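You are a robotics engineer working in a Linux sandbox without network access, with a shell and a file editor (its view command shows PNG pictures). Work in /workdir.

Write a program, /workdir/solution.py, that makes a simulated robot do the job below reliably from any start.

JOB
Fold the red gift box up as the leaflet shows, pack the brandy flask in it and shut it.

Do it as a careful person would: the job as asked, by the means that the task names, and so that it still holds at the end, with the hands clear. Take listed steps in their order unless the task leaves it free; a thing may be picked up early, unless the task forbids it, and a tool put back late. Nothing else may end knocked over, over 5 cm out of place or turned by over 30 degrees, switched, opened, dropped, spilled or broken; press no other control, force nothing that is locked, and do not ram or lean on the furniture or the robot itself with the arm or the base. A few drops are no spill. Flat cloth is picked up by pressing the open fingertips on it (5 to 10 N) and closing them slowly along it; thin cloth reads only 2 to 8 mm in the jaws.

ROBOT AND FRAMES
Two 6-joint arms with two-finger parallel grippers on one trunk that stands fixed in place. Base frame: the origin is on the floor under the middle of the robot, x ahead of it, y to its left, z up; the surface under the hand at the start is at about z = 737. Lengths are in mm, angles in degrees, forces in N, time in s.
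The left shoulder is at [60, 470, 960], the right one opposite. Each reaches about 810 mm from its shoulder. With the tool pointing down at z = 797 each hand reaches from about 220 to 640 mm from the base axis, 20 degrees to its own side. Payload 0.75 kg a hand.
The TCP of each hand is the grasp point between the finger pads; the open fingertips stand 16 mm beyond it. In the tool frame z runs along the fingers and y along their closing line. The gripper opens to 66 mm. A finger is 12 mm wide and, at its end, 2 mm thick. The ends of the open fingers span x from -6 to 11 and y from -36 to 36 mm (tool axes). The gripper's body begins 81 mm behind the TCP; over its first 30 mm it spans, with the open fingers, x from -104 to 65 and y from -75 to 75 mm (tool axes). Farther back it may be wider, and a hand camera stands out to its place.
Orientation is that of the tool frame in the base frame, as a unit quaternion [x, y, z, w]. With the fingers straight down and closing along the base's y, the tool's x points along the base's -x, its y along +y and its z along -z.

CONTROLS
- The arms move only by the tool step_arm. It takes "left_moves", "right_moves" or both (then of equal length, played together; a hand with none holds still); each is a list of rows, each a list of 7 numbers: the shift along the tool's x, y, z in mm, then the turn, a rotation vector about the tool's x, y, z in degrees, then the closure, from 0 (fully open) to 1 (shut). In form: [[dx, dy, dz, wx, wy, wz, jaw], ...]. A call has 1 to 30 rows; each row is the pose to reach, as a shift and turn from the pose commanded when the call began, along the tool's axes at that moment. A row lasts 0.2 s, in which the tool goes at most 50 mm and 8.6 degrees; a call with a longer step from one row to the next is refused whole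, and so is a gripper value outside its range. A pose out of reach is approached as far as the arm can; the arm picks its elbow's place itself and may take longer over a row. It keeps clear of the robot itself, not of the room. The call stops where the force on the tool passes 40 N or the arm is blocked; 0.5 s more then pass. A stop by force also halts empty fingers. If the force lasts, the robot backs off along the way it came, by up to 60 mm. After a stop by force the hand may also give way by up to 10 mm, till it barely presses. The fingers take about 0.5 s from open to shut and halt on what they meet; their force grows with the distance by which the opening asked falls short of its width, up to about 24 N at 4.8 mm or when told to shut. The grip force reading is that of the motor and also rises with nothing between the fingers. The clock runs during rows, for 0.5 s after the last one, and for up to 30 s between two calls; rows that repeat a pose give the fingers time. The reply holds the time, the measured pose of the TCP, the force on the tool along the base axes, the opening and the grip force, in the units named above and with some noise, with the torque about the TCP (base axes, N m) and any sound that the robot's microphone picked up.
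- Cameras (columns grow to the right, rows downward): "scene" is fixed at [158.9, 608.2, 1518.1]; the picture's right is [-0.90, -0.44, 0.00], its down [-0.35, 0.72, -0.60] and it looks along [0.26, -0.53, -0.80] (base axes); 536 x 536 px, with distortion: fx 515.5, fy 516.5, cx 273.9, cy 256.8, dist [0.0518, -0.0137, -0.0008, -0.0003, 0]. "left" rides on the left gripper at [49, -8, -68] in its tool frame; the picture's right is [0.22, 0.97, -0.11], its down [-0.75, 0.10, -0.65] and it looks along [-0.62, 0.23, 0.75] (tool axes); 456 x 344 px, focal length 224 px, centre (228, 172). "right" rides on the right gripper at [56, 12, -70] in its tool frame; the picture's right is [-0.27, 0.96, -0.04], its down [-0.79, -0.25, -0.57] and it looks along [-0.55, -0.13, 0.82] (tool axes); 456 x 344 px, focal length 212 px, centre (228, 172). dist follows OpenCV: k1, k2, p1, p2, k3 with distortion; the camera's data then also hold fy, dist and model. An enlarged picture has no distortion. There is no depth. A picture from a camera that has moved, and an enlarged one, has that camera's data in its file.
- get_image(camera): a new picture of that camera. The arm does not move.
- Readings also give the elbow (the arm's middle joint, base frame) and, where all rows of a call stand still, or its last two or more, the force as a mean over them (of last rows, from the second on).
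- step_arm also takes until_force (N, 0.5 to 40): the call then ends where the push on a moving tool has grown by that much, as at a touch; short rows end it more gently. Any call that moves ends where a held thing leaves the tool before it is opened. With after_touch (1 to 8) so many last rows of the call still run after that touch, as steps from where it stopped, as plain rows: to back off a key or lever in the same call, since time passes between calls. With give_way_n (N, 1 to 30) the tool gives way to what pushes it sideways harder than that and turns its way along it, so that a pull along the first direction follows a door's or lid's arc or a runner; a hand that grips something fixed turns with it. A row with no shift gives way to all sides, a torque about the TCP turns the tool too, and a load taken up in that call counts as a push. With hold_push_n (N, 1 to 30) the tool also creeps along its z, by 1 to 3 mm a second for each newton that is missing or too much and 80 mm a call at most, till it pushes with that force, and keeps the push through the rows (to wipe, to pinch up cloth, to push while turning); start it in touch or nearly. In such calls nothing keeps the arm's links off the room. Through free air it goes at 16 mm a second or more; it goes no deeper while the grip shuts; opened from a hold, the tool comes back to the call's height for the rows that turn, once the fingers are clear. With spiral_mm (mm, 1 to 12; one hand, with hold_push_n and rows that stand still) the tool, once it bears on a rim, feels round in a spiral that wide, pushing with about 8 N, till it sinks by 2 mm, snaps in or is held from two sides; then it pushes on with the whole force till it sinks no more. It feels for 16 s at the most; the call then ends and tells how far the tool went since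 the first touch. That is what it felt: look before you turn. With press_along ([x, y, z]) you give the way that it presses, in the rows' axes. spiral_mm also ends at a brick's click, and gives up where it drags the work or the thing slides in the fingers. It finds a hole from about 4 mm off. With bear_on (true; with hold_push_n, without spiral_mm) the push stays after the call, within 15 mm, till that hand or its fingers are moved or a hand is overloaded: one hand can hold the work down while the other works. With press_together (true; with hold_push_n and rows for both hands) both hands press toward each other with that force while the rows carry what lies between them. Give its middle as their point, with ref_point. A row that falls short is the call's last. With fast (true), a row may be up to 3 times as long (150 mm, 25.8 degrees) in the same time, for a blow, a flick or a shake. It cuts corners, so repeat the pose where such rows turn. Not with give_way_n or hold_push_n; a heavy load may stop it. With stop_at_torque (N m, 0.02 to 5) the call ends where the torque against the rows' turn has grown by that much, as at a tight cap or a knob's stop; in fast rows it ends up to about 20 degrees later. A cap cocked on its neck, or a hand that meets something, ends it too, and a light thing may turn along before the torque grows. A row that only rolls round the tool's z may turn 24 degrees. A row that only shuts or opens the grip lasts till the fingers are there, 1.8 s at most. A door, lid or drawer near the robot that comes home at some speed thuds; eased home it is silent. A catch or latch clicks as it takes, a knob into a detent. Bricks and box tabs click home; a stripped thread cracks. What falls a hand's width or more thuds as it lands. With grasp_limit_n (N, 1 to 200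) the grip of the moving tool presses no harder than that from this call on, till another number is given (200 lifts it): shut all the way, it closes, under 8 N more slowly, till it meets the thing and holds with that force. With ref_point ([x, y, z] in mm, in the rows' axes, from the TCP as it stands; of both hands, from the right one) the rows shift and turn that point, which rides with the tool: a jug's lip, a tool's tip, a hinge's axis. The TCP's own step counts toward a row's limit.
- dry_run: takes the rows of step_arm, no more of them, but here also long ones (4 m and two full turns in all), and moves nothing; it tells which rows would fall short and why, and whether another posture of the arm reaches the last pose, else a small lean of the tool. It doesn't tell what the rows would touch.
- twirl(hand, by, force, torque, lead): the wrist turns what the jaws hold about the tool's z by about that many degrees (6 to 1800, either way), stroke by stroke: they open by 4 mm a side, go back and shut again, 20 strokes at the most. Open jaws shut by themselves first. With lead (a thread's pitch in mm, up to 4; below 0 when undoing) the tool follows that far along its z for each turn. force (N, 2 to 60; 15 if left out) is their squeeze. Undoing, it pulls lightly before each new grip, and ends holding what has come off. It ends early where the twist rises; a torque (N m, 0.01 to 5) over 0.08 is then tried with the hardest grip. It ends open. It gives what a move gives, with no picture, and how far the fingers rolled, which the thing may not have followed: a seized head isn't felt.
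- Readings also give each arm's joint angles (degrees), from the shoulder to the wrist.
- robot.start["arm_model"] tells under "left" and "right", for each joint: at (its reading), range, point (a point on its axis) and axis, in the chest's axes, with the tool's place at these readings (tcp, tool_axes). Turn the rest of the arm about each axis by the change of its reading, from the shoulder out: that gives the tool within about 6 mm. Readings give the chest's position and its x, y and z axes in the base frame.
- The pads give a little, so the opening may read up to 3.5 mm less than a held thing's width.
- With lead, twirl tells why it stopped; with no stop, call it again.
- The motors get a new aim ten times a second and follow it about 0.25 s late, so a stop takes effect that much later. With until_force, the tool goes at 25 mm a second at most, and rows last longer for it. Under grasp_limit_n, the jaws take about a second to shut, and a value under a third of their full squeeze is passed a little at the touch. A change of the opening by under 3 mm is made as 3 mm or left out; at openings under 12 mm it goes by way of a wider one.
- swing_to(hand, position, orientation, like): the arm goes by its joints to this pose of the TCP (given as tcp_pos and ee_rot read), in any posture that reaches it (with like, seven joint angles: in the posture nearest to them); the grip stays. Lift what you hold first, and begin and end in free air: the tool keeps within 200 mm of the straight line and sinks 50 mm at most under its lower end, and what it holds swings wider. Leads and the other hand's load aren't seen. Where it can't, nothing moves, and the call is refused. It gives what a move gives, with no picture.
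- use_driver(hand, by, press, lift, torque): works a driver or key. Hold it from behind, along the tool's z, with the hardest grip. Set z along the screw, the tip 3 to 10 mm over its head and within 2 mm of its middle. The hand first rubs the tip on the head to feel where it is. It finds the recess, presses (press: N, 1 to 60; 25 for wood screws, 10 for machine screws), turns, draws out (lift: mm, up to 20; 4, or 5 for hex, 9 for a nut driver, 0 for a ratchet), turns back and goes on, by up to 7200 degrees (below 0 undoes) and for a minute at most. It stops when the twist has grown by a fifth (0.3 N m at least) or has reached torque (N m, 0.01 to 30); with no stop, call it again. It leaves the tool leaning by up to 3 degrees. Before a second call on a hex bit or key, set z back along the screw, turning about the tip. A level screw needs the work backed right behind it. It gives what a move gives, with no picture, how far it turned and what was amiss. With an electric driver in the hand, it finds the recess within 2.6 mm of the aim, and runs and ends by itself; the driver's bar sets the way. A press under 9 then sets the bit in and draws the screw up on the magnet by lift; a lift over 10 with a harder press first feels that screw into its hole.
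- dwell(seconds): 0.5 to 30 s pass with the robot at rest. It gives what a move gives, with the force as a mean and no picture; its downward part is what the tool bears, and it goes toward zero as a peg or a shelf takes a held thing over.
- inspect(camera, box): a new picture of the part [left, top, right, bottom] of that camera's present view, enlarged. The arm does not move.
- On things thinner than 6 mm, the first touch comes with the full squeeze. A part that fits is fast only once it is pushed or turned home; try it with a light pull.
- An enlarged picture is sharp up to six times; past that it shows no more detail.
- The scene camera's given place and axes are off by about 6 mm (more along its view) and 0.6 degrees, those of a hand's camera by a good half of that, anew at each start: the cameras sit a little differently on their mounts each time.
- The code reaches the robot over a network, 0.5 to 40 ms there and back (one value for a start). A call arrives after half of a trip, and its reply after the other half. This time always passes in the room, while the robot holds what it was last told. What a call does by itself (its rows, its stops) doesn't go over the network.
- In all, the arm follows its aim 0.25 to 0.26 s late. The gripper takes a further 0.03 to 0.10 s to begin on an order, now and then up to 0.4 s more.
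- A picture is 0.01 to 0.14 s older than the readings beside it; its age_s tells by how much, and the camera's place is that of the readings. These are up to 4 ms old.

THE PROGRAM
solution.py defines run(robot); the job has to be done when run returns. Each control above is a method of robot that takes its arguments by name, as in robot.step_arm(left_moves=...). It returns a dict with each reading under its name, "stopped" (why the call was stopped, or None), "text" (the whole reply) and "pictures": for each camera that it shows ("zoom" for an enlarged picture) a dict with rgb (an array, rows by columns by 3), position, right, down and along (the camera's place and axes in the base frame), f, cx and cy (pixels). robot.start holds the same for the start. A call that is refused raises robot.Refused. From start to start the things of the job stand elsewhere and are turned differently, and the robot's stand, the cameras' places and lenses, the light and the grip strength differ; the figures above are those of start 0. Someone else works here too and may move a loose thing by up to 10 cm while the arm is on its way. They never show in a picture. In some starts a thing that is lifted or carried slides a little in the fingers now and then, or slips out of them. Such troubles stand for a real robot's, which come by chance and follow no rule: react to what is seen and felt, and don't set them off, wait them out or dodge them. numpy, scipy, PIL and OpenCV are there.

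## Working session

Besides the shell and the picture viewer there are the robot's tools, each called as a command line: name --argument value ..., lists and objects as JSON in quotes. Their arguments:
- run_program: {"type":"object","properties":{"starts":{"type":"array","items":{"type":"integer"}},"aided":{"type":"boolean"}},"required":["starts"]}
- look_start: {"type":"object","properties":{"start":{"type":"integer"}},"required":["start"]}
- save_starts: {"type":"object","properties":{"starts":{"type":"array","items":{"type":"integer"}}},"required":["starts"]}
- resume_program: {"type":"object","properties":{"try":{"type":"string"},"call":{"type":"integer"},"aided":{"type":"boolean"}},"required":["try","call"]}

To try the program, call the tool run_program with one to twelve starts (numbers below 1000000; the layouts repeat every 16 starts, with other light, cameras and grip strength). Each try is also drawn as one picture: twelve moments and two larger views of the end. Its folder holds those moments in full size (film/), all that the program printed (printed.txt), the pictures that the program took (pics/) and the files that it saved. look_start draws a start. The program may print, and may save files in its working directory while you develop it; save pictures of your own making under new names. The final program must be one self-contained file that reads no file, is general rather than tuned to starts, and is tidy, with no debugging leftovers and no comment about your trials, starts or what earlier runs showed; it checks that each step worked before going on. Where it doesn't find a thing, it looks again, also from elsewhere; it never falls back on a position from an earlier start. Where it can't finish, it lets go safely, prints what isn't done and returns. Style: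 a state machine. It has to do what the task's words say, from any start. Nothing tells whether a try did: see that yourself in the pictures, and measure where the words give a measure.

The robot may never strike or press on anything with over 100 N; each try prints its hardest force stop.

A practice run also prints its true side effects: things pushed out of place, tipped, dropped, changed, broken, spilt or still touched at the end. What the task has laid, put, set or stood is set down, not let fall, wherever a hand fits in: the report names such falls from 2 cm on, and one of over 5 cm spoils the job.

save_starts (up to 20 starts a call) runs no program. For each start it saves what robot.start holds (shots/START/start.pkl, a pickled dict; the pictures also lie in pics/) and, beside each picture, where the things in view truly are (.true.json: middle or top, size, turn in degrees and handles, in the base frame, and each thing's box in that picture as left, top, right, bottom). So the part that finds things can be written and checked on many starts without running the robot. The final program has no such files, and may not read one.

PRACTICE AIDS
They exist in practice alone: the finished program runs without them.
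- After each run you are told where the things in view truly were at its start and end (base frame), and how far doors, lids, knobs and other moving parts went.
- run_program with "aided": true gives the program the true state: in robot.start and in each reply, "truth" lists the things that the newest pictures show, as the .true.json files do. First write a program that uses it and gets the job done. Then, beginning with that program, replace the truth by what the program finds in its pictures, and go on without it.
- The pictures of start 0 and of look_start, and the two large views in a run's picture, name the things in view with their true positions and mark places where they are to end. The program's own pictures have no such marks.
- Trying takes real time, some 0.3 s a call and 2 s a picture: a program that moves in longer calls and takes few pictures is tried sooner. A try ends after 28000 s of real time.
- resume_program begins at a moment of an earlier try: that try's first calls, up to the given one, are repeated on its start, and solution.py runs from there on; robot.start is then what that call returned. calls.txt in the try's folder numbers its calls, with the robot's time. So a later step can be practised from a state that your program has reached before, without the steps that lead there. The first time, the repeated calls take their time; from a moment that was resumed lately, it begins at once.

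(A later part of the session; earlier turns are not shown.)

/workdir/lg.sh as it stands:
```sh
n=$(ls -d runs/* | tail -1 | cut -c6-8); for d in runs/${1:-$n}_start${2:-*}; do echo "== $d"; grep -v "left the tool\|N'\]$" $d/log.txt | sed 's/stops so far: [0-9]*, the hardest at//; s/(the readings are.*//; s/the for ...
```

run_program --starts '[1,2,3,4,5,7,8,10]' --aided true

```text
start 1: the program ran to its end; ended at 1370 s after 635 calls; force stops 0; side effects: none; picture: runs/073_start1/film.png
truly, at the start (base frame, mm): red gift box middle [386.0, -28.0, 744.0], turned -104.0 degrees; brandy flask middle [417.0, -240.0, 755.0], turned -163.0 degrees; red gift box inside top [390.0, -29.0, 745.0], turned -104.0 degrees; red gift box left front ear middle [345.0, 97.0, 744.0], turned to -0.0 degrees (shut 90.0, open 0.0); red gift box left outer wall middle [414.0, 85.0, 744.0], turned to -0.0 degrees (shut 90.0, open 0.0); red gift box left wall top middle [420.0, 110.0, 744.0], turned to 0.0 degrees (shut 90.0, open 0.0); red gift box left inner wall middle [426.0, 134.0, 744.0], turned to 0.0 degrees (shut 90.0, open 0.0); red gift box front wall middle [317.0, -11.0, 744.0], turned to 0.0 degrees (shut 90.0, open 0.0); red gift box left back ear middle [481.0, 63.0, 744.0], turned to 0.0 degrees (shut 90.0, open 0.0); red gift box back wall middle [456.0, -46.0, 744.0], turned to -0.0 degrees (shut 90.0, open 0.0); red gift box left lid wing middle [548.0, 33.0, 744.0], turned to 0.0 degrees (shut 90.0, open 0.0); red gift box right inner wall middle [346.0, -191.0, 744.0], turned to 0.0 degrees (shut 90.0, open 0.0); red gift box right front ear middle [291.0, -120.0, 744.0], turned to -0.0 degrees (shut 90.0, open 0.0); red gift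 box right back ear middle [427.0, -154.0, 744.0], turned to 0.0 degrees (shut 90.0, open 0.0); red gift box right wall top middle [352.0, -167.0, 744.0], turned to 0.0 degrees (shut 90.0, open 0.0); red gift box right outer wall middle [358.0, -142.0, 744.0], turned to -0.0 degrees (shut 90.0, open 0.0)
truly, at the end (base frame, mm): red gift box middle [356.0, 36.0, 744.0], turned -73.0 degrees; brandy flask middle [357.0, 32.0, 758.0], turned -74.0 degrees; red gift box inside top [359.0, 37.0, 745.0], turned -73.0 degrees; red gift box right lid wing middle [380.0, -45.0, 805.0], turned to 86.8 degrees (shut 90.0, open 0.0); red gift box right wall top middle [382.0, -52.0, 788.0], turned to 93.6 degrees (shut 90.0, open 0.0); red gift box right front ear middle [355.0, -60.0, 765.0], turned to 89.4 degrees (shut 90.0, open 0.0)
truly, parts that move: red gift box left front ear turns from 90 (shut) to 0 (open) degrees: -0 at the start, -0 to 155.6 on the way, 89.4 at the end; red gift box left outer wall turns from 90 (shut) to 0 (open) degrees: -0 at the start, -7.5 to 90.4 on the way, 89.4 at the end; red gift box left wall top turns from 90 (shut) to 0 (open) degrees: 0 at the start, -2.8 to 132 on the way, 94.3 at the end; red gift box left inner wall turns from 90 (shut) to 0 (open) degrees: 0 at the start, 0 to 108.5 on the way, 84.8 at the end; red gift box front wall turns from 90 (shut) to 0 (open) degrees: 0 at the start, 0 to 92.6 on the way, 89.5 at the end; red gift box left back ear turns from 90 (shut) to 0 (open) degrees: 0 at the start, -4.4 to 167.8 on the way, 89.4 at the end; red gift box back wall turns from 90 (shut) to 0 (open) degrees: -0 at the start, -0 to 137.5 on the way, 90.8 at the end; red gift box left lid wing turns from 90 (shut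) to 0 (open) degrees: 0 at the start, -1.6 to 114.7 on the way, 86.9 at the end
shut the lid: a pose was out of reach
shut the lid: step_arm was refused: row 1 steps farther than a row can; nothing moved
shut the lid: the right hand cannot reach [315.  57. 812.]

start 2: the program ran to its end; ended at 1178 s after 465 calls; force stops 1, the hardest at 40 N; side effects: none; picture: runs/073_start2/film.png
truly, at the start (base frame, mm): red gift box middle [344.0, 239.0, 746.0], turned -71.0 degrees; brandy flask middle [519.0, -239.0, 757.0], turned -21.0 degrees; red gift box inside top [348.0, 240.0, 748.0], turned -71.0 degrees; red gift box front wall middle [266.0, 213.0, 746.0], turned to 0.0 degrees (shut 90.0, open 0.0); red gift box back wall middle [423.0, 265.0, 746.0], turned to -0.0 degrees (shut 90.0, open 0.0); red gift box left outer wall middle [307.0, 349.0, 746.0], turned to -0.0 degrees (shut 90.0, open 0.0); red gift box right front ear middle [302.0, 110.0, 746.0], turned to -0.0 degrees (shut 90.0, open 0.0); red gift box left front ear middle [233.0, 317.0, 746.0], turned to -0.0 degrees (shut 90.0, open 0.0); red gift box right outer wall middle [381.0, 129.0, 746.0], turned to -0.0 degrees (shut 90.0, open 0.0); red gift box left back ear middle [386.0, 368.0, 746.0], turned to 0.0 degrees (shut 90.0, open 0.0); red gift box right inner wall middle [400.0, 72.0, 746.0], turned to -0.0 degrees (shut 90.0, open 0.0); red gift box left wall top middle [298.0, 378.0, 746.0], turned to -0.0 degrees (shut 90.0, open 0.0); red gift box right back ear middle [456.0, 161.0, 746.0], turned to 0.0 degrees (shut 90.0, open 0.0); red gift box right wall top middle [391.0, 100.0, 746.0], turned to -0.0 degrees (shut 90.0, open 0.0); red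 gift box left inner wall middle [288.0, 406.0, 746.0], turned to -0.0 degrees (shut 90.0, open 0.0); red gift box lid middle [499.0, 291.0, 746.0], turned to -0.0 degrees (shut 90.0, open 0.0)
truly, at the end (base frame, mm): red gift box middle [351.0, 9.0, 746.0], turned -90.0 degrees; brandy flask middle [513.0, -349.0, 757.0], turned 75.0 degrees; red gift box inside top [355.0, 9.0, 748.0], turned -90.0 degrees; red gift box right lid wing middle [409.0, -88.0, 856.0], turned to 1.1 degrees (shut 90.0, open 0.0); red gift box right wall top middle [351.0, -77.0, 801.0], turned to 83.0 degrees (shut 90.0, open 0.0); red gift box right outer wall middle [351.0, -80.0, 774.0], turned to 89.5 degrees (shut 90.0, open 0.0); red gift box right front ear middle [319.0, -77.0, 772.0], turned to 89.5 degrees (shut 90.0, open 0.0); red gift box tuck flap middle [411.0, 9.0, 931.0], turned to -0.4 degrees (shut 90.0, open 0.0); red gift box right inner wall middle [351.0, -73.0, 775.0], turned to 96.2 degrees (shut 90.0, open 0.0); red gift box right back ear middle [383.0, -77.0, 772.0], turned to 89.5 degrees (shut 90.0, open 0.0)
truly, parts that move: red gift box front wall turns from 90 (shut) to 0 (open) degrees: 0 at the start, 0 to 91.4 on the way, 90.2 at the end; red gift box back wall turns from 90 (shut) to 0 (open) degrees: -0 at the start, -0.1 to 136.8 on the way, 88.8 at the end; red gift box left outer wall turns from 90 (shut) to 0 (open) degrees: -0 at the start, -6 to 90.6 on the way, 51.7 at the end; red gift box right front ear turns from 90 (shut) to 0 (open) degrees: -0 at the start, -0 to 149.7 on the way, 89.5 at the end; red gift box left front ear turns from 90 (shut) to 0 (open) degrees: -0 at the start, -0 to 155.7 on the way, 88.9 at the end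; red gift box right outer wall turns from 90 (shut) to 0 (open) degrees: -0 at the start, -5.5 to 90.5 on the way, 89.5 at the end; red gift box left back ear turns from 90 (shut) to 0 (open) degrees: 0 at the start, -3.3 to 149.3 on the way, 87.7 at the end; red gift box right inner wall turns from 90 (shut) to 0 (open) degrees: -0 at the start, -0 to 123.7 on the way, 96.2 at the end
fold the left side: the left side wall did not click home
fold the left side: the left side wall did not click home
fold the left side: the left side wall did not click home

start 3: the program ran to its end; ended at 486 s after 207 calls; force stops 0; side effects: none; picture: runs/073_start3/film.png
truly, at the start (base frame, mm): red gift box middle [276.0, 203.0, 743.0], turned -75.0 degrees; brandy flask middle [449.0, 6.0, 754.0], turned 12.0 degrees; red gift box inside top [280.0, 204.0, 745.0], turned -75.0 degrees; red gift box right inner wall middle [322.0, 35.0, 743.0], turned to -0.0 degrees (shut 90.0, open 0.0); red gift box right wall top middle [314.0, 63.0, 743.0], turned to -0.0 degrees (shut 90.0, open 0.0); red gift box right outer wall middle [306.0, 92.0, 743.0], turned to -0.0 degrees (shut 90.0, open 0.0); red gift box right front ear middle [228.0, 78.0, 743.0], turned to -0.0 degrees (shut 90.0, open 0.0); red gift box right back ear middle [381.0, 120.0, 743.0], turned to 0.0 degrees (shut 90.0, open 0.0); red gift box front wall middle [199.0, 182.0, 743.0], turned to 0.0 degrees (shut 90.0, open 0.0); red gift box right lid wing middle [456.0, 153.0, 743.0], turned to 0.0 degrees (shut 90.0, open 0.0); red gift box back wall middle [354.0, 225.0, 743.0], turned to -0.0 degrees (shut 90.0, open 0.0); red gift box left lid wing middle [405.0, 339.0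, 743.0], turned to 0.0 degrees (shut 90.0, open 0.0); red gift box left back ear middle [323.0, 328.0, 743.0], turned to 0.0 degrees (shut 90.0, open 0.0); red gift box lid middle [429.0, 246.0, 743.0], turned to -0.0 degrees (shut 90.0, open 0.0); red gift box left wall top middle [237.0, 343.0, 743.0], turned to -0.0 degrees (shut 90.0, open 0.0); red gift box left outer wall middle [245.0, 314.0, 743.0], turned to -0.0 degrees (shut 90.0, open 0.0)
truly, at the end (base frame, mm): red gift box middle [269.0, 188.0, 743.0], turned -85.0 degrees; brandy flask middle [579.0, -244.0, 754.0], turned -6.0 degrees; red gift box inside top [273.0, 188.0, 745.0], turned -85.0 degrees; red gift box left inner wall middle [254.0, 362.0, 743.0], turned to -0.0 degrees (shut 90.0, open 0.0); red gift box left wall top middle [257.0, 332.0, 743.0], turned to -0.0 degrees (shut 90.0, open 0.0); red gift box left back ear middle [339.0, 302.0, 743.0], turned to 0.0 degrees (shut 90.0, open 0.0); red gift box left outer wall middle [259.0, 302.0, 743.0], turned to 0.0 degrees (shut 90.0, open 0.0); red gift box left lid wing middle [421.0, 297.0, 743.0], turned to 0.0 degrees (shut 90.0, open 0.0)
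truly, parts that move: red gift box right inner wall turns from 90 (shut) to 0 (open) degrees: -0 at the start, -0 to 0.8 on the way, 0 at the end; red gift box right wall top turns from 90 (shut) to 0 (open) degrees: -0 at the start, -0 to 0.7 on the way, -0 at the end; red gift box right outer wall turns from 90 (shut) to 0 (open) degrees: -0 at the start, -0 to 0.5 on the way, 0 at the end; red gift box right front ear turns from 90 (shut) to 0 (open) degrees: -0 at the start, -0 to -0 on the way, 0 at the end; red gift box right back ear turns from 90 (shut) to 0 (open) degrees: 0 at the start, 0 to 0 on the way, 0 at the end; red gift box front wall turns from 90 (shut) to 0 (open) degrees: 0 at the start, 0 to 0 on the way, 0 at the end; red gift box right lid wing turns from 90 (shut) to 0 (open) degrees: 0 at the start, 0 to 0 on the way, 0 at the end; red gift box back wall turns from 90 (shut) to 0 (open) degrees: -0 at the start, -0 to -0 on the way, -0 at the end
fetch the blank: the card is not flat between the fingers of the right hand
fetch the blank: the right hand did not get under the side flap
fetch the blank: the card is not flat between the fingers of the right hand

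start 4: the program ran to its end; ended at 738 s after 298 calls; force stops 0; side effects: none; picture: runs/073_start4/film.png
truly, at the start (base frame, mm): red gift box middle [289.0, 98.0, 745.0], turned -99.0 degrees; brandy flask middle [391.0, -246.0, 756.0], turned 98.0 degrees; red gift box inside top [294.0, 97.0, 746.0], turned -99.0 degrees; red gift box left back ear middle [384.0, 203.0, 745.0], turned to 0.0 degrees (shut 90.0, open 0.0); red gift box left outer wall middle [307.0, 218.0, 745.0], turned to -0.0 degrees (shut 90.0, open 0.0); red gift box left wall top middle [311.0, 245.0, 745.0], turned to 0.0 degrees (shut 90.0, open 0.0); red gift box left inner wall middle [315.0, 271.0, 745.0], turned to 0.0 degrees (shut 90.0, open 0.0); red gift box left lid wing middle [462.0, 176.0, 745.0], turned to 0.0 degrees (shut 90.0, open 0.0); red gift box back wall middle [368.0, 86.0, 745.0], turned to -0.0 degrees (shut 90.0, open 0.0); red gift box right inner wall middle [264.0, -75.0, 745.0], turned to 0.0 degrees (shut 90.0, open 0.0); red gift box left front ear middle [230.0, 226.0, 745.0], turned to -0.0 degrees (shut 90.0, open 0.0); red gift box right wall top middle [267.0, -49.0, 745.0], turned to 0.0 degrees (shut 90.0, open 0.0); red gift box right back ear middle [349.0, -30.0, 745.0], turned to 0.0 degrees (shut 90.0, open 0.0); red gift box lid middle [445.0, 75.0, 745.0], turned to -0.0 degrees (shut 90.0, open 0.0); red gift box right outer wall middle [271.0, -22.0, 745.0], turned to -0.0 degrees (shut 90.0, open 0.0); red gift box front wall middle [211.0, 110.0, 745.0], turned to 0.0 degrees (shut 90.0, open 0.0)
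truly, at the end (base frame, mm): red gift box middle [362.0, -3.0, 745.0], turned -87.0 degrees; brandy flask middle [459.0, -401.0, 756.0], turned -51.0 degrees; red gift box inside top [367.0, -3.0, 746.0], turned -87.0 degrees; red gift box right lid wing middle [444.0, -102.0, 845.0], turned to 1.2 degrees (shut 90.0, open 0.0); red gift box right inner wall middle [371.0, -177.0, 749.0], turned to 7.4 degrees (shut 90.0, open 0.0); red gift box right wall top middle [370.0, -151.0, 745.0], turned to 1.6 degrees (shut 90.0, open 0.0); red gift box right front ear middle [298.0, -124.0, 762.0], turned to 1.0 degrees (shut 90.0, open 0.0); red gift box right back ear middle [430.0, -117.0, 766.0], turned to -1.2 degrees (shut 90.0, open 0.0); red gift box right outer wall middle [368.0, -124.0, 745.0], turned to 0.2 degrees (shut 90.0, open 0.0); red gift box tuck flap middle [450.0, 2.0, 917.0], turned to 1.3 degrees (shut 90.0, open 0.0)
truly, parts that move: red gift box left back ear turns from 90 (shut) to 0 (open) degrees: 0 at the start, -3.9 to 0 on the way, -1.2 at the end; red gift box left outer wall turns from 90 (shut) to 0 (open) degrees: -0 at the start, -5.8 to 13.1 on the way, -0 at the end; red gift box left wall top turns from 90 (shut) to 0 (open) degrees: 0 at the start, -5.1 to 10.1 on the way, -0 at the end; red gift box left inner wall turns from 90 (shut) to 0 (open) degrees: 0 at the start, 0 to 43.7 on the way, 16.9 at the end; red gift box left lid wing turns from 90 (shut) to 0 (open) degrees: 0 at the start, 0 to 0 on the way, 0 at the end; red gift box back wall turns from 90 (shut) to 0 (open) degrees: -0 at the start, -0 to 137.1 on the way, 74.4 at the end; red gift box right inner wall turns from 90 (shut) to 0 (open) degrees: 0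 at the start, 0 to 23.5 on the way, 7.4 at the end; red gift box left front ear turns from 90 (shut) to 0 (open) degrees: -0 at the start, -0 to 112.9 on the way, 65.5 at the end
fold the left ears: the left front ear crease stands at 28 degrees
fold the left ears: the left front ear crease stands at 28 degrees
fold the left ears: the left front ear crease stands at 66 degrees

start 5: the program ran to its end; ended at 408 s after 192 calls; force stops 0; side effects: none; picture: runs/073_start5/film.png
truly, at the start (base frame, mm): red gift box middle [345.0, 131.0, 749.0], turned -54.0 degrees; brandy flask middle [611.0, -40.0, 760.0], turned -65.0 degrees; red gift box inside top [348.0, 133.0, 751.0], turned -54.0 degrees; red gift box left lid wing middle [407.0, 293.0, 749.0], turned to 0.0 degrees (shut 90.0, open 0.0); red gift box left back ear middle [339.0, 261.0, 749.0], turned to 0.0 degrees (shut 90.0, open 0.0); red gift box tuck flap middle [517.0, 257.0, 749.0], turned to -0.0 degrees (shut 90.0, open 0.0); red gift box lid middle [462.0, 217.0, 749.0], turned to -0.0 degrees (shut 90.0, open 0.0); red gift box back wall middle [404.0, 175.0, 749.0], turned to -0.0 degrees (shut 90.0, open 0.0); red gift box left outer wall middle [278.0, 222.0, 749.0], turned to -0.0 degrees (shut 90.0, open 0.0); red gift box left wall top middle [263.0, 242.0, 749.0], turned to 0.0 degrees (shut 90.0, open 0.0); red gift box left inner wall middle [248.0, 263.0, 749.0], turned to 0.0 degrees (shut 90.0, open 0.0); leaflet middle [680.0, 387.0, 880.0], turned -75.0 degrees; red gift box right lid wing middle [518.0, 142.0, 749.0], turned to 0.0 degrees (shut 90.0, open 0.0); red gift box left front ear middle [223.0, 176.0, 749.0], turned to -0.0 degrees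 (shut 90.0, open 0.0); red gift box right back ear middle [467.0, 87.0, 749.0], turned to 0.0 degrees (shut 90.0, open 0.0); red gift box front wall middle [286.0, 88.0, 749.0], turned to 0.0 degrees (shut 90.0, open 0.0)
truly, at the end (base frame, mm): red gift box middle [345.0, 131.0, 749.0], turned -54.0 degrees; brandy flask middle [611.0, -40.0, 760.0], turned -65.0 degrees; red gift box inside top [348.0, 133.0, 751.0], turned -54.0 degrees; red gift box left lid wing middle [407.0, 293.0, 749.0], turned to 0.0 degrees (shut 90.0, open 0.0)
truly, parts that move: red gift box left lid wing turns from 90 (shut) to 0 (open) degrees: 0 at the start, 0 to 0 on the way, 0 at the end; red gift box left back ear turns from 90 (shut) to 0 (open) degrees: 0 at the start, 0 to 0 on the way, 0 at the end; red gift box tuck flap turns from 90 (shut) to 0 (open) degrees: -0 at the start, -0 to -0 on the way, -0 at the end; red gift box lid turns from 90 (shut) to 0 (open) degrees: -0 at the start, -0 to -0 on the way, -0 at the end; red gift box back wall turns from 90 (shut) to 0 (open) degrees: -0 at the start, -0 to -0 on the way, -0 at the end; red gift box left outer wall turns from 90 (shut) to 0 (open) degrees: -0 at the start, -0 to -0 on the way, -0 at the end; red gift box left wall top turns from 90 (shut) to 0 (open) degrees: 0 at the start, 0 to 0 on the way, 0 at the end; red gift box left inner wall turns from 90 (shut) to 0 (open) degrees: 0 at the start, 0 to 0 on the way, 0 at the end

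start 7: the program ran to its end; ended at 446 s after 208 calls; force stops 0; side effects: none; picture: runs/073_start7/film.png
truly, at the start (base frame, mm): red gift box middle [256.0, 6.0, 746.0], turned -129.0 degrees; brandy flask middle [244.0, -251.0, 757.0], turned -52.0 degrees; red gift box inside top [259.0, 4.0, 747.0], turned -129.0 degrees; red gift box back wall middle [312.0, -40.0, 746.0], turned to -0.0 degrees (shut 90.0, open 0.0); red gift box left outer wall middle [330.0, 96.0, 746.0], turned to -0.0 degrees (shut 90.0, open 0.0); red gift box front wall middle [201.0, 51.0, 746.0], turned to 0.0 degrees (shut 90.0, open 0.0); red gift box left back ear middle [380.0, 46.0, 746.0], turned to 0.0 degrees (shut 90.0, open 0.0); red gift box left front ear middle [271.0, 136.0, 746.0], turned to -0.0 degrees (shut 90.0, open 0.0); red gift box left wall top middle [348.0, 118.0, 746.0], turned to 0.0 degrees (shut 90.0, open 0.0); red gift box lid middle [366.0, -84.0, 746.0], turned to -0.0 degrees (shut 90.0, open 0.0); red gift box tuck flap middle [417.0, -127.0, 746.0], turned to -0.0 degrees (shut 90.0, open 0.0); red gift box left inner wall middle [365.0, 138.0, 746.0], turned to 0.0 degrees (shut 90.0, open 0.0); red gift box left lid wing middle [429.0, -9.0, 746.0], turned to 0.0 degrees (shut 90.0, open 0.0); red gift box right outer wall middle [182.0, -85.0, 746.0], turned to -0.0 degrees (shut 90.0, open 0.0); red gift box right back ear middle [241.0, -124.0, 746.0], turned to 0.0 degrees (shut 90.0, open 0.0); red gift box right lid wing middle [304.0, -161.0, 746.0], turned to 0.0 degrees (shut 90.0, open 0.0)
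truly, at the end (base frame, mm): red gift box middle [262.0, 10.0, 746.0], turned -130.0 degrees; brandy flask middle [306.0, -401.0, 757.0], turned -42.0 degrees; red gift box inside top [265.0, 8.0, 747.0], turned -130.0 degrees; red gift box right lid wing middle [309.0, -157.0, 746.0], turned to 0.0 degrees (shut 90.0, open 0.0); red gift box tuck flap middle [422.0, -123.0, 746.0], turned to -0.0 degrees (shut 90.0, open 0.0); red gift box right back ear middle [246.0, -120.0, 746.0], turned to 0.0 degrees (shut 90.0, open 0.0); red gift box lid middle [372.0, -81.0, 746.0], turned to -0.0 degrees (shut 90.0, open 0.0)
truly, parts that move: red gift box back wall turns from 90 (shut) to 0 (open) degrees: -0 at the start, -0 to -0 on the way, 0 at the end; red gift box left outer wall turns from 90 (shut) to 0 (open) degrees: -0 at the start, -0 to -0 on the way, 0 at the end; red gift box front wall turns from 90 (shut) to 0 (open) degrees: 0 at the start, 0 to 0 on the way, 0 at the end; red gift box left back ear turns from 90 (shut) to 0 (open) degrees: 0 at the start, 0 to 0 on the way, 0 at the end; red gift box left front ear turns from 90 (shut) to 0 (open) degrees: -0 at the start, -0 to -0 on the way, 0 at the end; red gift box left wall top turns from 90 (shut) to 0 (open) degrees: 0 at the start, 0 to 0 on the way, -0 at the end; red gift box lid turns from 90 (shut) to 0 (open) degrees: -0 at the start, -0 to -0 on the way, -0 at the end; red gift box tuck flap turns from 90 (shut) to 0 (open) degrees: -0 at the start, -0 to -0 on the way, -0 at the end
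fetch the blank: the box was not recognised
fetch the blank: the box was not recognised
fetch the blank: the box was not recognised

start 8: the program ran to its end; ended at 1283 s after 560 calls; force stops 0; side effects: none; picture: runs/073_start8/film.png
truly, at the start (base frame, mm): red gift box middle [257.0, 127.0, 740.0], turned -81.0 degrees; brandy flask middle [360.0, -132.0, 751.0], turned -105.0 degrees; red gift box inside top [261.0, 128.0, 742.0], turned -81.0 degrees; red gift box right wall top middle [281.0, -20.0, 740.0], turned to -0.0 degrees (shut 90.0, open 0.0); red gift box right inner wall middle [285.0, -47.0, 740.0], turned to 0.0 degrees (shut 90.0, open 0.0); red gift box right outer wall middle [276.0, 9.0, 740.0], turned to -0.0 degrees (shut 90.0, open 0.0); red gift box right back ear middle [351.0, 28.0, 740.0], turned to 0.0 degrees (shut 90.0, open 0.0); red gift box right front ear middle [199.0, 3.0, 740.0], turned to -0.0 degrees (shut 90.0, open 0.0); red gift box left lid wing middle [395.0, 252.0, 740.0], turned to 0.0 degrees (shut 90.0, open 0.0); red gift box right lid wing middle [428.0, 53.0, 740.0], turned to 0.0 degrees (shut 90.0, open 0.0); red gift box back wall middle [334.0, 140.0, 740.0], turned to -0.0 degrees (shut 90.0, open 0.0); red gift box front wall middle [179.0, 114.0, 740.0], turned to 0.0 degrees (shut 90.0, open 0.0); red gift box left back ear middle [314.0, 251.0, 740.0], turned to 0.0 degrees (shut 90.0, open 0.0); red gift box lid middle [411.0, 152.0, 740.0], turned to -0.0 degrees (shut 90.0, open 0.0); red gift box tuck flap middle [483.0, 164.0, 740.0], turned to -0.0 degrees (shut 90.0, open 0.0); red gift box left outer wall middle [237.0, 245.0, 740.0], turned to -0.0 degrees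 (shut 90.0, open 0.0)
truly, at the end (base frame, mm): red gift box middle [338.0, 14.0, 740.0], turned -77.0 degrees; brandy flask middle [342.0, 11.0, 754.0], turned -76.0 degrees; red gift box inside top [342.0, 15.0, 742.0], turned -77.0 degrees; red gift box right wall top middle [358.0, -74.0, 791.0], turned to 93.2 degrees (shut 90.0, open 0.0); red gift box right front ear middle [328.0, -81.0, 765.0], turned to 89.4 degrees (shut 90.0, open 0.0); red gift box right outer wall middle [359.0, -77.0, 766.0], turned to 89.5 degrees (shut 90.0, open 0.0); red gift box right lid wing middle [356.0, -66.0, 770.0], turned to 88.7 degrees (shut 90.0, open 0.0); red gift box right inner wall middle [357.0, -70.0, 766.0], turned to 86.0 degrees (shut 90.0, open 0.0); red gift box right back ear middle [387.0, -67.0, 764.0], turned to 89.5 degrees (shut 90.0, open 0.0); red gift box lid middle [338.0, 15.0, 789.0], turned to 91.2 degrees (shut 90.0, open 0.0); red gift box front wall middle [285.0, 2.0, 765.0], turned to 89.1 degrees (shut 90.0, open 0.0); red gift box tuck flap middle [288.0, 3.0, 764.0], turned to 88.3 degrees (shut 90.0, open 0.0); red gift box back wall middle [389.0, 26.0, 766.0], turned to 91.4 degrees (shut 90.0, open 0.0); red gift box left wall top middle [317.0, 103.0, 791.0], turned to 95.0 degrees (shut 90.0, open 0.0); red gift box left lid wing middle [319.0, 95.0, 770.0], turned to 88.3 degrees (shut 90.0, open 0.0); red gift box left inner wall middle [318.0, 99.0, 766.0], turned to 84.6 degrees (shut 90.0, open 0.0)
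truly, parts that move: red gift box right wall top turns from 90 (shut) to 0 (open) degrees: -0 at the start, -4.5 to 114.8 on the way, 93.2 at the end; red gift box right inner wall turns from 90 (shut) to 0 (open) degrees: 0 at the start, 0 to 122.2 on the way, 86 at the end; red gift box right outer wall turns from 90 (shut) to 0 (open) degrees: -0 at the start, -6.1 to 90.5 on the way, 89.5 at the end; red gift box right back ear turns from 90 (shut) to 0 (open) degrees: 0 at the start, -3.7 to 152.9 on the way, 89.5 at the end; red gift box right front ear turns from 90 (shut) to 0 (open) degrees: -0 at the start, -0 to 152.4 on the way, 89.4 at the end; red gift box left lid wing turns from 90 (shut) to 0 (open) degrees: 0 at the start, 0 to 111.1 on the way, 88.3 at the end; red gift box right lid wing turns from 90 (shut) to 0 (open) degrees: 0 at the start, -1.3 to 111.1 on the way, 88.7 at the end; red gift box back wall turns from 90 (shut) to 0 (open) degrees: -0 at the start, -0 to 137 on the way, 91.4 at the end
shut the lid: a pose was out of reach

start 10: the program ran to its end; ended at 1388 s after 626 calls; force stops 0; side effects: none; picture: runs/073_start10/film.png
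truly, at the start (base frame, mm): red gift box middle [320.0, 106.0, 735.0], turned -48.0 degrees; brandy flask middle [334.0, -264.0, 746.0], turned 29.0 degrees; red gift box inside top [323.0, 108.0, 736.0], turned -48.0 degrees; red gift box back wall middle [377.0, 157.0, 735.0], turned to -0.0 degrees (shut 90.0, open 0.0); red gift box left back ear middle [303.0, 236.0, 735.0], turned to 0.0 degrees (shut 90.0, open 0.0); red gift box left lid wing middle [369.0, 278.0, 735.0], turned to 0.0 degrees (shut 90.0, open 0.0); red gift box lid middle [432.0, 208.0, 735.0], turned to -0.0 degrees (shut 90.0, open 0.0); red gift box right front ear middle [338.0, -25.0, 735.0], turned to -0.0 degrees (shut 90.0, open 0.0); red gift box left outer wall middle [244.0, 189.0, 735.0], turned to -0.0 degrees (shut 90.0, open 0.0); red gift box tuck flap middle [485.0, 256.0, 735.0], turned to -0.0 degrees (shut 90.0, open 0.0); red gift box left wall top middle [226.0, 209.0, 735.0], turned to 0.0 degrees (shut 90.0, open 0.0); red gift box left inner wall middle [208.0, 228.0, 735.0], turned to 0.0 degrees (shut 90.0, open 0.0); red gift box right lid wing middle [497.0, 139.0, 735.0], turned to 0.0 degrees (shut 90.0, open 0.0); red gift box right inner wall middle [432.0, -17.0, 735.0], turned to 0.0 degrees (shut 90.0, open 0.0); red gift box right back ear middle [449.0, 76.0, 735.0], turned to 0.0 degrees (shut 90.0, open 0.0); red gift box right wall top middle [415.0, 2.0, 735.0], turned to 0.0 degrees (shut 90.0, open 0.0)
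truly, at the end (base frame, mm): red gift box middle [356.0, 47.0, 735.0], turned -84.0 degrees; brandy flask middle [366.0, 44.0, 748.0], turned 95.0 degrees; red gift box inside top [360.0, 47.0, 736.0], turned -84.0 degrees
truly, parts that move: red gift box back wall turns from 90 (shut) to 0 (open) degrees: -0 at the start, -0 to 137.1 on the way, 90.5 at the end; red gift box left back ear turns from 90 (shut) to 0 (open) degrees: 0 at the start, -4 to 166.3 on the way, 89.4 at the end; red gift box left lid wing turns from 90 (shut) to 0 (open) degrees: 0 at the start, 0 to 117 on the way, 87.1 at the end; red gift box lid turns from 90 (shut) to 0 (open) degrees: -0 at the start, -56 to 77.3 on the way, 53.3 at the end; red gift box right front ear turns from 90 (shut) to 0 (open) degrees: -0 at the start, -0.2 to 156.9 on the way, 89.4 at the end; red gift box left outer wall turns from 90 (shut) to 0 (open) degrees: -0 at the start, -7.3 to 90.6 on the way, 89.4 at the end; red gift box tuck flap turns from 90 (shut) to 0 (open) degrees: -0 at the start, -0 to 125.6 on the way, 74.2 at the end; red gift box left wall top turns from 90 (shut) to 0 (open) degrees: 0 at the start, -2.1 to 116.8 on the way, 94.4 at the end
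shut the lid: the right hand cannot reach [313.  50. 809.]
shut the lid: the right hand cannot reach [312.  58. 812.]
shut the lid: a pose was out of reach
```

```bash
cd /workdir; bash lg.sh 073 | cut -c1-330
```

```text
== runs/073_start1
#0 things; box [382. -27. 740.] -14 [189.  98.  45.] flask (array([ 415., -240.]), -160) leaf [650. 120.] 5 edge 250
#79 table; #97 table; #98 blank; #125 walls; #161 ears; #196 ears; #235 side;   TEXT 259 ['heard: click']
   look12 err [153  10] [0. 2. 0.] lfe:96/92
#276 side;    look13 err [245   6] [-0.  2. -0.] lfe:96/92
  TEXT 314 ['heard: click']
#329 tuck; #347 wing; #361 wing;    look19 err [212   6] [ 0.  1. -0.] lw:49/57 tuck:61/72
   look20 err [151   6] [ 1.  1. -1.] lw:52/57
#395 flask;    look22 err [202  11] [ 0.  0. -0.] lw:48/57
#430 flask; #431 in;    look23 err [218   5] [-0.  2. -0.] tuck:60/72 lw:49/57
   look24 err [225  22] [-0.  1. -0.] tuck:61/72
   look25 err [177  20] [-0.  1.  1.] tuck:52/92
   look30 err [167   3] [-2.  1.  0.] tuck:77/72 lw:66/87
#492 lid;    look31 err [141   6] [-2.  1.  0.] lw:66/87 tuck:78/72
  TEXT 526 ["right hand out of reach, approached as far as the arm can: row 1 (row 1: the arm would meet the robot's body; short by 4.0 mm and 1.0 degrees)"]
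  TROUBLE 526 ['shut_box', 'insert_tuck', 'go', 'go'] a pose was out of reach
  TEXT 533 ["right hand out of reach, approached as far as the arm can: row 1 (row 1: the arm would meet the robot's body; short by 17.0 mm and 1.0 degrees)"]
   look32 err [184   9] [-0.  1.  0.] tuck:77/72 lw:72/87
#542 lid;    look33 err [155   2] [-0.  1. -0.] lw:73/87 tuck:77/72
  TROUBLE 570 ['f', 'call', '_answer', 'g'] step_arm was refused: row 1 steps farther than a row can; nothing moved
   look34 err [180   2] [-1.  1.  0.] tuck:77/72 lw:71/87
#588 lid;    look35 err [152   2] [-1.  2.  0.] lw:71/87 tuck:78/72
  TROUBLE 615 ['shut_box', 'insert_tuck', 'go', 'go'] the right hand cannot reach [315.  57. 812.]
   look36 err [172   3] [-1.  1. -0.] tuck:77/72 lw:70/87
#635 lid; 
== runs/073_start10
#0 things; box [322. 102. 732.] 42 [178. 105.  47.] flask (array([ 330., -268.]), 30) leaf [545.  30.] -3 edge 175
#76 table; #93 table; #94 blank;    look0 NO FIT
   look1 err [149  18] [-0.  0. -0.] tuck:-7/-0 front:5/0
#110 blank;    look2 err [139  15] [ 0.  0. -1.] front:-39/0 lfe:-17/0
   look3 err [152  16] [-0.  1. -0.] front:28/0 lfe:-9/1
#137 walls;    look4 err [153  10] [-1.  1. -1.] front:23/0 lfe:-10/1
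   look5 err [105   9] [-1.  0. -1.] ri:-3/7 ro:7/2 lfe:-8/1
#173 ears;    look6 err [114   6] [-1.  1. -1.] ri:-3/7 ro:7/2 lfe:-6/1
   look7 err [101  11] [-1. -0. -1.] rfe:5/-0 ro:9/2 ri:-3/7
   look8 err [106  12] [-1. -1. -0.] rfe:5/-0
   look9 err [122   4] [-1. -1. -0.] rfe:5/-0
#208 ears; #247 side;   TEXT 268 ['heard: click']
#282 side;    look15 err [146   3] [-0.  1. -0.] lid:-2/2
  TEXT 318 ['heard: click']
#335 tuck; #353 wing; #367 wing;    look21 err [112  11] [ 0. -2.  0.] tuck:58/72
#400 flask; #434 flask; #435 in;    look25 err [112   4] [-0.  2. -0.] tuck:55/72
   look26 err [153  11] [ 0.  0. -0.] tuck:51/72
   look27 err [130  11] [ 0. -1. -0.] rw:112/108 tuck:84/93
   look28 err [84 13] [-1.  0.  1.] rw:110/106
   look30 err [105   4] [-1.  1. -1.] lw:93/108
   look31 err [97  9] [-1.  1. -0.] lw:93/112
#496 lid;   TROUBLE 519 ['shut_box', 'insert_tuck', 'go', 'go'] the right hand cannot reach [313.  50. 809.]
   look34 err [110  14] [0. 1. 0.] rw:79/87
#537 lid;   TROUBLE 559 ['shut_box', 'insert_tuck', 'go', 'go'] the right hand cannot reach [312.  58. 812.]
   look36 err [116   9] [-1.  2. -0.] rw:70/87 lw:72/87
#577 lid;    look37 err [70  4] [-0.  1.  0.] lw:72/87 rw:71/87
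  TEXT 610 ["right hand out of reach, approached as far as the arm can: row 2 (row 2: the arm would meet the robot's body; short by 11.0 mm and 1.0 degrees)"]
  TROUBLE 610 ['shut_box', 'insert_tuck', 'go', 'go'] a pose was out of reach
   look38 err [118   5] [-1.  1. -1.] rw:65/87 lw:76/87
#626 lid; 
== runs/073_start2
#0 things; box [349. 243. 745.] 18 [178. 110.  55.] flask (array([ 525., -232.]), -20) leaf [670. 195.] -7 edge 210
#63 table; #83 table; #84 blank;    look0 NO FIT
#100 blank; #127 walls;    look4 err [165   6] [3. 0. 0.] lfe:4/0
   look5 err [151   3] [4. 1. 0.]
#163 ears; #198 ears;    look12 err [161   9] [ 2. -0.  1.] rfe:92/88
#237 side;   TEXT 264 ['heard: click']
   look14 err [130  27] [2. 3. 1.] lbe:93/88
#279 side;    look15 err [121  20] [2. 3. 0.] tuck:4/-0 lw:-5/0
  TROUBLE 328 ['<lambda>', 'fold_side'] the left side wall did not click home
  TEXT 331 [' 40 N', 'stopped in row 10 (left hand):  at 40 N 
   look17 NO FIT
   look18 err [115  10] [1. 0. 0.] lfe:84/77 lbe:91/86
#350 side;    look19 err [98  8] [1. 2. 0.] lfe:82/77
   look20 err [119  13] [2. 1. 1.] lo:17/13
  TROUBLE 390 ['<lambda>', 'fold_side'] the left side wall did not click home
   look21 err [113  11] [2. 3. 0.] tuck:6/-0
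#406 side;    look22 err [112  11] [2. 3. 0.] tuck:6/-0
   look23 err [103  15] [3. 1. 0.]
  TROUBLE 451 ['<lambda>', 'fold_side'] the left side wall did not click home
   look24 err [95 18] [2. 3. 0.] tuck:5/-0 lw:44/10 li:81/72
#465 side; 
== runs/073_start3
#0 things; box [279. 199. 742.] 15 [176. 106.  54.] flask (array([452.,   0.]), 10) leaf [620. 230.] 5 edge 215
#77 table; #97 table; #98 blank;    look0 NO FIT
   look1 err [139  27] [ 1. -0. -0.] lfe:-6/0 lbe:10/0 lw:-7/-0 front:7/0 back:6/-0 lid:-4/-0 rfe:5/0 ro:6/0 rbe:7/0
#114 blank;    look2 err [134  15] [ 0. -0. -1.] lbe:10/0 rbe:6/0 ro:5/0
  TROUBLE 127 ['fetch_blank', 'take_flap', 'pinch_flap', 'pinch'] the card is not flat between the fingers of the right hand
   look3 err [134  24] [ 1.  1. -0.] lfe:-44/0 ro:10/0 rbe:10/0
#141 blank;    look4 err [150  24] [-0. -0. -1.] front:-21/0 ro:4/0 lfe:7/0 rfe:5/0
  TROUBLE 167 ['fetch_blank', 'take_flap', 'pinch_flap', 'scoop'] the right hand did not get under the side flap
   look5 err [135  24] [ 1.  0. -0.] lbe:6/0 front:-10/0 rfe:6/0 ro:9/0 tuck:4/0 rbe:10/0
#180 blank;    look6 err [152  17] [-0. -1. -1.] front:-5/0
  TROUBLE 193 ['fetch_blank', 'take_flap', 'pinch_flap', 'pinch'] the card is not flat between the fingers of the right hand
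   look7 err [142  20] [ 1.  0. -0.] front:-20/0 tuck:-4/0 rfe:14/0 ro:9/0 rbe:9/0
#207 blank; 
== runs/073_start4
#0 things; box [288.  98. 743.] -8 [195. 111.  48.] flask (array([ 390., -245.]), 100) leaf [600. 130.] -7 edge 180
#83 table; #103 table; #104 blank; #143 walls; #179 ears;    look5 err [125  10] [-1. -1. -1.] front:88/83 back:64/71 lo:5/1
   look6 err [146   4] [-1. -0. -1.] front:89/83 back:66/72
  TROUBLE 207 ['<lambda>', 'fold_ears', 'require'] the left front ear crease stands at 28 degrees
#220 ears;    look9 err [144  12] [-1. -0. -1.] front:88/83 back:66/73
   look10 err [146   4] [-1. -0. -1.] front:89/83 back:67/73
  TROUBLE 248 ['<lambda>', 'fold_ears', 'require'] the left front ear crease stands at 28 degrees
#261 ears;   TROUBLE 286 ['<lambda>', 'fold_ears', 'require'] the left front ear crease stands at 66 degrees
#298 ears; 
== runs/073_start5
#0 things; box [342. 131. 747.] 36 [180. 101.  45.] flask (array([605., -42.]), -80) leaf [590. 360.] 15 edge 230
#66 table; #84 table; #102 table; #120 table; #138 table; #156 table; #174 table; #192 table; 
== runs/073_start7
#0 things; box [259.   4. 743.] -40 [185.  94.  48.] flask (array([ 242., -250.]), -50) leaf [575. 160.] -13 edge 135
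#87 table; #105 table; #106 blank;    look0 NO FIT
   look1 NO FIT
   look2 NO FIT
  TROUBLE 127 ['fetch_blank', 'take_flap', 'look'] the box was not recognised
   look3 err [83 16] [-0.  0.  1.] tuck:4/-0 rfe:-6/0
#140 blank;    look4 NO FIT
   look5 NO FIT
   look6 NO FIT
  TROUBLE 161 ['fetch_blank', 'take_flap', 'look'] the box was not recognised
   look7 err [83 12] [0. 1. 1.] rfe:-18/0
#174 blank;    look8 NO FIT
   look9 NO FIT
   look10 NO FIT
  TROUBLE 195 ['fetch_blank', 'take_flap', 'look'] the box was not recognised
   look11 err [79 11] [1. 1. 1.] rw:-12/0 rfe:-18/0
#208 blank; 
== runs/073_start8
#0 things; box [263. 126. 738.] 9 [187. 105.  51.] flask (array([ 365., -130.]), -110) leaf [575. 305.] 10 edge 185
#77 table; #96 table; #97 blank; #128 walls; #164 ears; #199 ears; #238 side;   TEXT 262 ['heard: click']
   look12 err [138   6] [-1.  1. -0.] ri:90/99
#275 side;   TEXT 311 ['heard: click']
#328 tuck; #347 wing; #361 wing;    look19 err [213   8] [ 0. -0. -0.] tuck:60/72
#394 flask; #427 flask; #428 in;    look23 err [203  11] [-1.  1. -0.] tuck:62/72
   look24 err [196  18] [-1.  1. -0.] tuck:62/72
   look25 err [171   9] [ 0.  1. -1.] rw:113/108 tuck:51/92
   look26 err [191  13] [-1.  1. -1.] rw:112/108
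   look27 err [176   7] [-1.  0. -1.] lw:100/105 rw:111/106
   look28 err [166   2] [-1. -1. -1.] rw:114/108
   look29 err [142   1] [-2. -0. -1.] rw:113/106
   look30 err [154   3] [-2.  1. -1.] lw:68/88
#489 lid;    look31 err [135   7] [-2.  1. -1.] lw:68/88
  TEXT 521 ["right hand out of reach, approached as far as the arm can: row 2 (row 2: the arm would meet the robot's body; short by 6.0 mm and 1.0 degrees)"]
  TROUBLE 521 ['shut_box', 'insert_tuck', 'go', 'go'] a pose was out of reach
  TEXT 527 ["right hand out of reach, approached as far as the arm can: row 1 (row 1: the arm would meet the robot's body; short by 14.0 mm and 1.0 degrees)"]
   look32 err [179  14] [-1.  1. -0.] rw:56/88 tuck:94/101 lw:51/88
#536 lid;    look33 err [144  17] [-1.  1. -0.] lw:51/88 tuck:94/101 rw:57/88
#560 None; 
```

```bash
cd /workdir && cat src/g_plan.py
```

```text
# ---------------------------------------------------------------- planning

GYRATION = 115.       # the lever with which the table's friction resists a turn of the flat blank
STIFF_REACH = 260.    # nearer to its base than this, an arm is too stiff to feel along the table
Grip = namedtuple('Grip', 'hand flip tilt along')


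def flask_way(flask, grip, gap):
    return Way(flask.origin + rz(flask.yaw) @ [grip.along, 0, 11], tool(flask.yaw + grip.flip, grip.tilt, 180), gap)


def flask_points(flask):
    return flask.origin + (BLOCK_GRID[1::3, [1, 0, 2]] * [63, 27, 0]) @ rz(flask.yaw).T


def gap_between(points, others):
    return cdist(points[:, :2], others[:, :2]).min()


def bearing(hand, point):
    return atan2(*(point - shoulder(hand))[1::-1])


class Planner(Folder):
    """Chooses places and grips that are within reach and clear of everything."""

    def ease(self, hand, *ways):
        return self.rig.arms[hand].ease(*ways)

    def on_table(self, points):
        """How far the outermost of the points is inside the table's edge."""
        cells = np.int32(np.round((points[:, :2] - [TABLE_X[0, 0], TABLE_Y[0, 0]]) / CELL))
        return self.table[tuple(np.clip(cells, 0, np.array(self.table.shape) - 1).T)].min()

    def off_leaflet(self, points):
        """How far the nearest of the points is from the leaflet's foot and all that is behind it."""
        x, y, _ = ((points - self.leaflet.origin) @ rz(self.leaflet.yaw)).T
        return np.maximum(-x - 8, np.abs(y) - LEAFLET_WIDTH / 2).min()

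    def work_place(self, flat):
        """Where the blank is best rolled, or the box best worked on: midway between the arms, as far as there is room."""
        l, w, h = self.box.halves
        front = np.array([[-h - 20, 60, 0], [-h - 20, -60, 0]] if flat else [[-w, l, 0], [-w, -l, 0]])

        def cost(place):
            rear = Box(place.origin, 0, place.size).rim().points if flat else place.origin + [[w + 110, l + 40, 0]]
            return (norm(place.origin[:2] - ([335, 0] if flat else [302 + w, 15])) + 3 * max(0, 10 - self.on_table(place.origin + front))
                    + 5 * max(0, 22 - self.off_leaflet(rear)))

        return min((self.box.moved(x, y, 0) for x in range(285, 385, 5) for y in range(-30, 31, 15)), key=cost)

    def pin_spot(self, blank, hand):
        """Where the hand can best pin the blank, and how easy that is."""
        spots = [blank.way(hand, (GRIP_X - .7 * blank.angles['back'], y, 7), tool(heading, 45, 0), 60 - y / 5)
                 for y in (0, 70, 130) for heading in (-90, -60, -120, -150)]
        eases = [min(self.ease(hand, spot, backed(raised(spot, 50), 70)), 18) for spot in spots]
        return spots[np.argmax(eases)], max(eases)

    def scoop_ease(self, blank, hand):
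        edge = blank.size[2]
        ways = (self.spatula(edge + 10, 100), self.spatula(edge + 8, 1, STEEP), self.spatula(edge, 1), self.flap_grip(42))
        tip = blank.way(hand, *ways[1]).tip
        ease = min(self.ease(hand, *(blank.way(hand, *way) for way in ways)), self.on_table(tip[None]),
                   (norm((tip - shoulder(hand))[:2]) - STIFF_REACH) / 4)
        return min(ease, self.pin_spot(blank, OTHER[hand])[1]) if ease > 0 else ease

    def slide_route(self, hand):
        """The places through which the hand can best slide the blank to where it is rolled."""
        start, goal = (np.r_[place.origin[:2], place.yaw] for place in (self.box, self.work_place(True)))
        routes = []
        for detour in product((0, -25, -50), (0, -40, 40), (0, -12, 12)):
            middle = (start + goal) / 2 + detour
            places = [self.box.moved(*place) for place in (*np.linspace(start, middle, 5)[1:], *np.linspace(middle, goal, 5)[1:])]
            ease = self.ease(hand, *(place.way(hand, *self.flap_grip(42, lift=6)) for place in places))
            crowding = sum(max(0, 20 - self.off_leaflet(place.rim().points)) for place in places)
            routes.append((min(ease, 12) - crowding / 3 - norm(detour) / 100, places))
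        return max(routes, key=lambda route: route[0])[1]

    def nudge_route(self):
        """A hand and the way on which it pushes the blank's edge, so that a side flap comes within easy reach."""
        rim, routes = self.box.rim(), []
        middle, crowded = rim.points.mean(0), min(self.off_leaflet(rim.points), 10)
        for point, outward in zip(rim.points[::5], rim.outward[::5]):
            if gap_between((point + 30 * outward)[None], rim.points) < 27 or on_blank(
                    self.box.size, *self.box.local('left', point + 30 * outward)[:2]):
                continue
            hand = min(HANDS, key=lambda hand: norm(point - shoulder(hand)))
            tilt = np.clip((norm(point - shoulder(hand)) - 480) / 3, 0, 45)
            axes = turn(np.cross(outward, UP) * max(20 - tilt, 0)) @ tool(bearing(hand, point), tilt, 180)
            lever = point - middle
            spin = np.degrees(np.cross(outward, lever)[2] / (GYRATION ** 2 + lever @ lever))
            place, tip = self.box, point
            ways, room = [Way(tip + 16 * outward, axes, 0), Way(tip + 4 * outward, axes, 0, -UP)], 20
            for distance in range(25, 151, 25):
                tip = tip - 25 * rz(spin * distance) @ outward
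                turned = rz(spin * distance)
                place = place.moved(*(tip + turned @ (self.box.origin - point))[:2], self.box.yaw + spin * distance)
                ways.append(Way(tip + turned @ outward * 4, axes, 0, -UP))
                room = min(room, self.off_leaflet(place.rim().points) - crowded + 15, self.on_table(place.origin[None]) - 50,
                           self.on_table(np.array([ways[0].tip, tip])), self.ease(hand, ways[0], ways[-1]) + 5)
                if room < 10:
                    break
                gain = min(room, max(self.scoop_ease(place, scooper) for scooper in HANDS))
                routes.append((gain - norm([*(place.origin[:2] - [340, 0]), 4 * place.yaw]) / 30, hand, list(ways)))
        if not routes:
            raise Trouble('the flat box lies out of reach')
        return max(routes, key=lambda route: route[0])[1:]

    def grip_ease(self, flask, grip):
        way = flask_way(flask, grip, OPEN)
        return min(self.ease(grip.hand, backed(way, 90), way), self.off_leaflet(hand_points(*way[:3])),
                   hand_distance(*way[:3], self.box.rim().points) + 10)

    def carrying_ease(self, flask, goal, grip):
        ways = [blend(flask_way(flask, grip, 54), flask_way(goal, grip, 54), t) for t in np.linspace(0, 1, 7)]
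        return self.ease(grip.hand, *ways, backed(ways[-1], 90))

    def packing_grip(self, flask):
        """How easily, and by which grip, the right hand can bring the flask to the box."""
        beside = np.array([330, -225, flask.origin[2]])
        return max((min(self.grip_ease(flask, grip), self.carrying_ease(flask, Place(beside, 90 - grip.flip), grip)), grip)
                   for grip in (Grip('right', flip, 20, -15) for flip in (0, 180)))

    def flask_room(self, flask):
        """How far the flask lies from where the hands and the blank go."""
        x, y, _ = (flask_points(flask) - self.rolling.origin).T
        room = np.minimum(np.maximum(x - 125, np.abs(y) - 345), np.maximum(x - 290, np.abs(y) - 180)).min()
        return min(room, gap_between(flask_points(flask), self.box.rim().points) - 40)

    def parking_move(self):
        """A grip and a place that bring the flask out of the way, or at least toward the right hand."""
        z, rim = self.box.origin[2], self.box.rim().points
        spots = [np.array([x, y, z]) for x in range(300, 600, 20) for y in range(-460, 0, 30)]
        places = [Place(spot, bearing('right', spot) + yaw) for spot in spots for yaw in range(-90, 90, 30)]
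        merits = []
        for place in places:
            points = flask_points(place)
            if min(self.on_table(points), self.off_leaflet(points), gap_between(points, rim)) > 25:
                merits.append((min(self.packing_grip(place)[0], 15) + min(self.flask_room(place), 20) / 2, place))
        grips = [Grip(*grip) for grip in product(HANDS, (0, 180), (0, 20, 40, 54), (-15, -40))]
        grip = max(grips, key=lambda grip: min(self.grip_ease(self.flask, grip), 12) + 10 * (grip.hand == 'right')
                   - grip.tilt / 20 + grip.along / 8)
        least = min(self.ease(grip.hand, flask_way(self.flask, grip, 54)) - 2, 5)
        for _, place in sorted(merits, key=lambda merit: -merit[0]):
            for goal in (place, Place(place.origin, place.yaw + 180)):
                if self.carrying_ease(self.flask, goal, grip) >= least:
                    return grip, goal
        raise Trouble('there is no place to put the flask aside')
```

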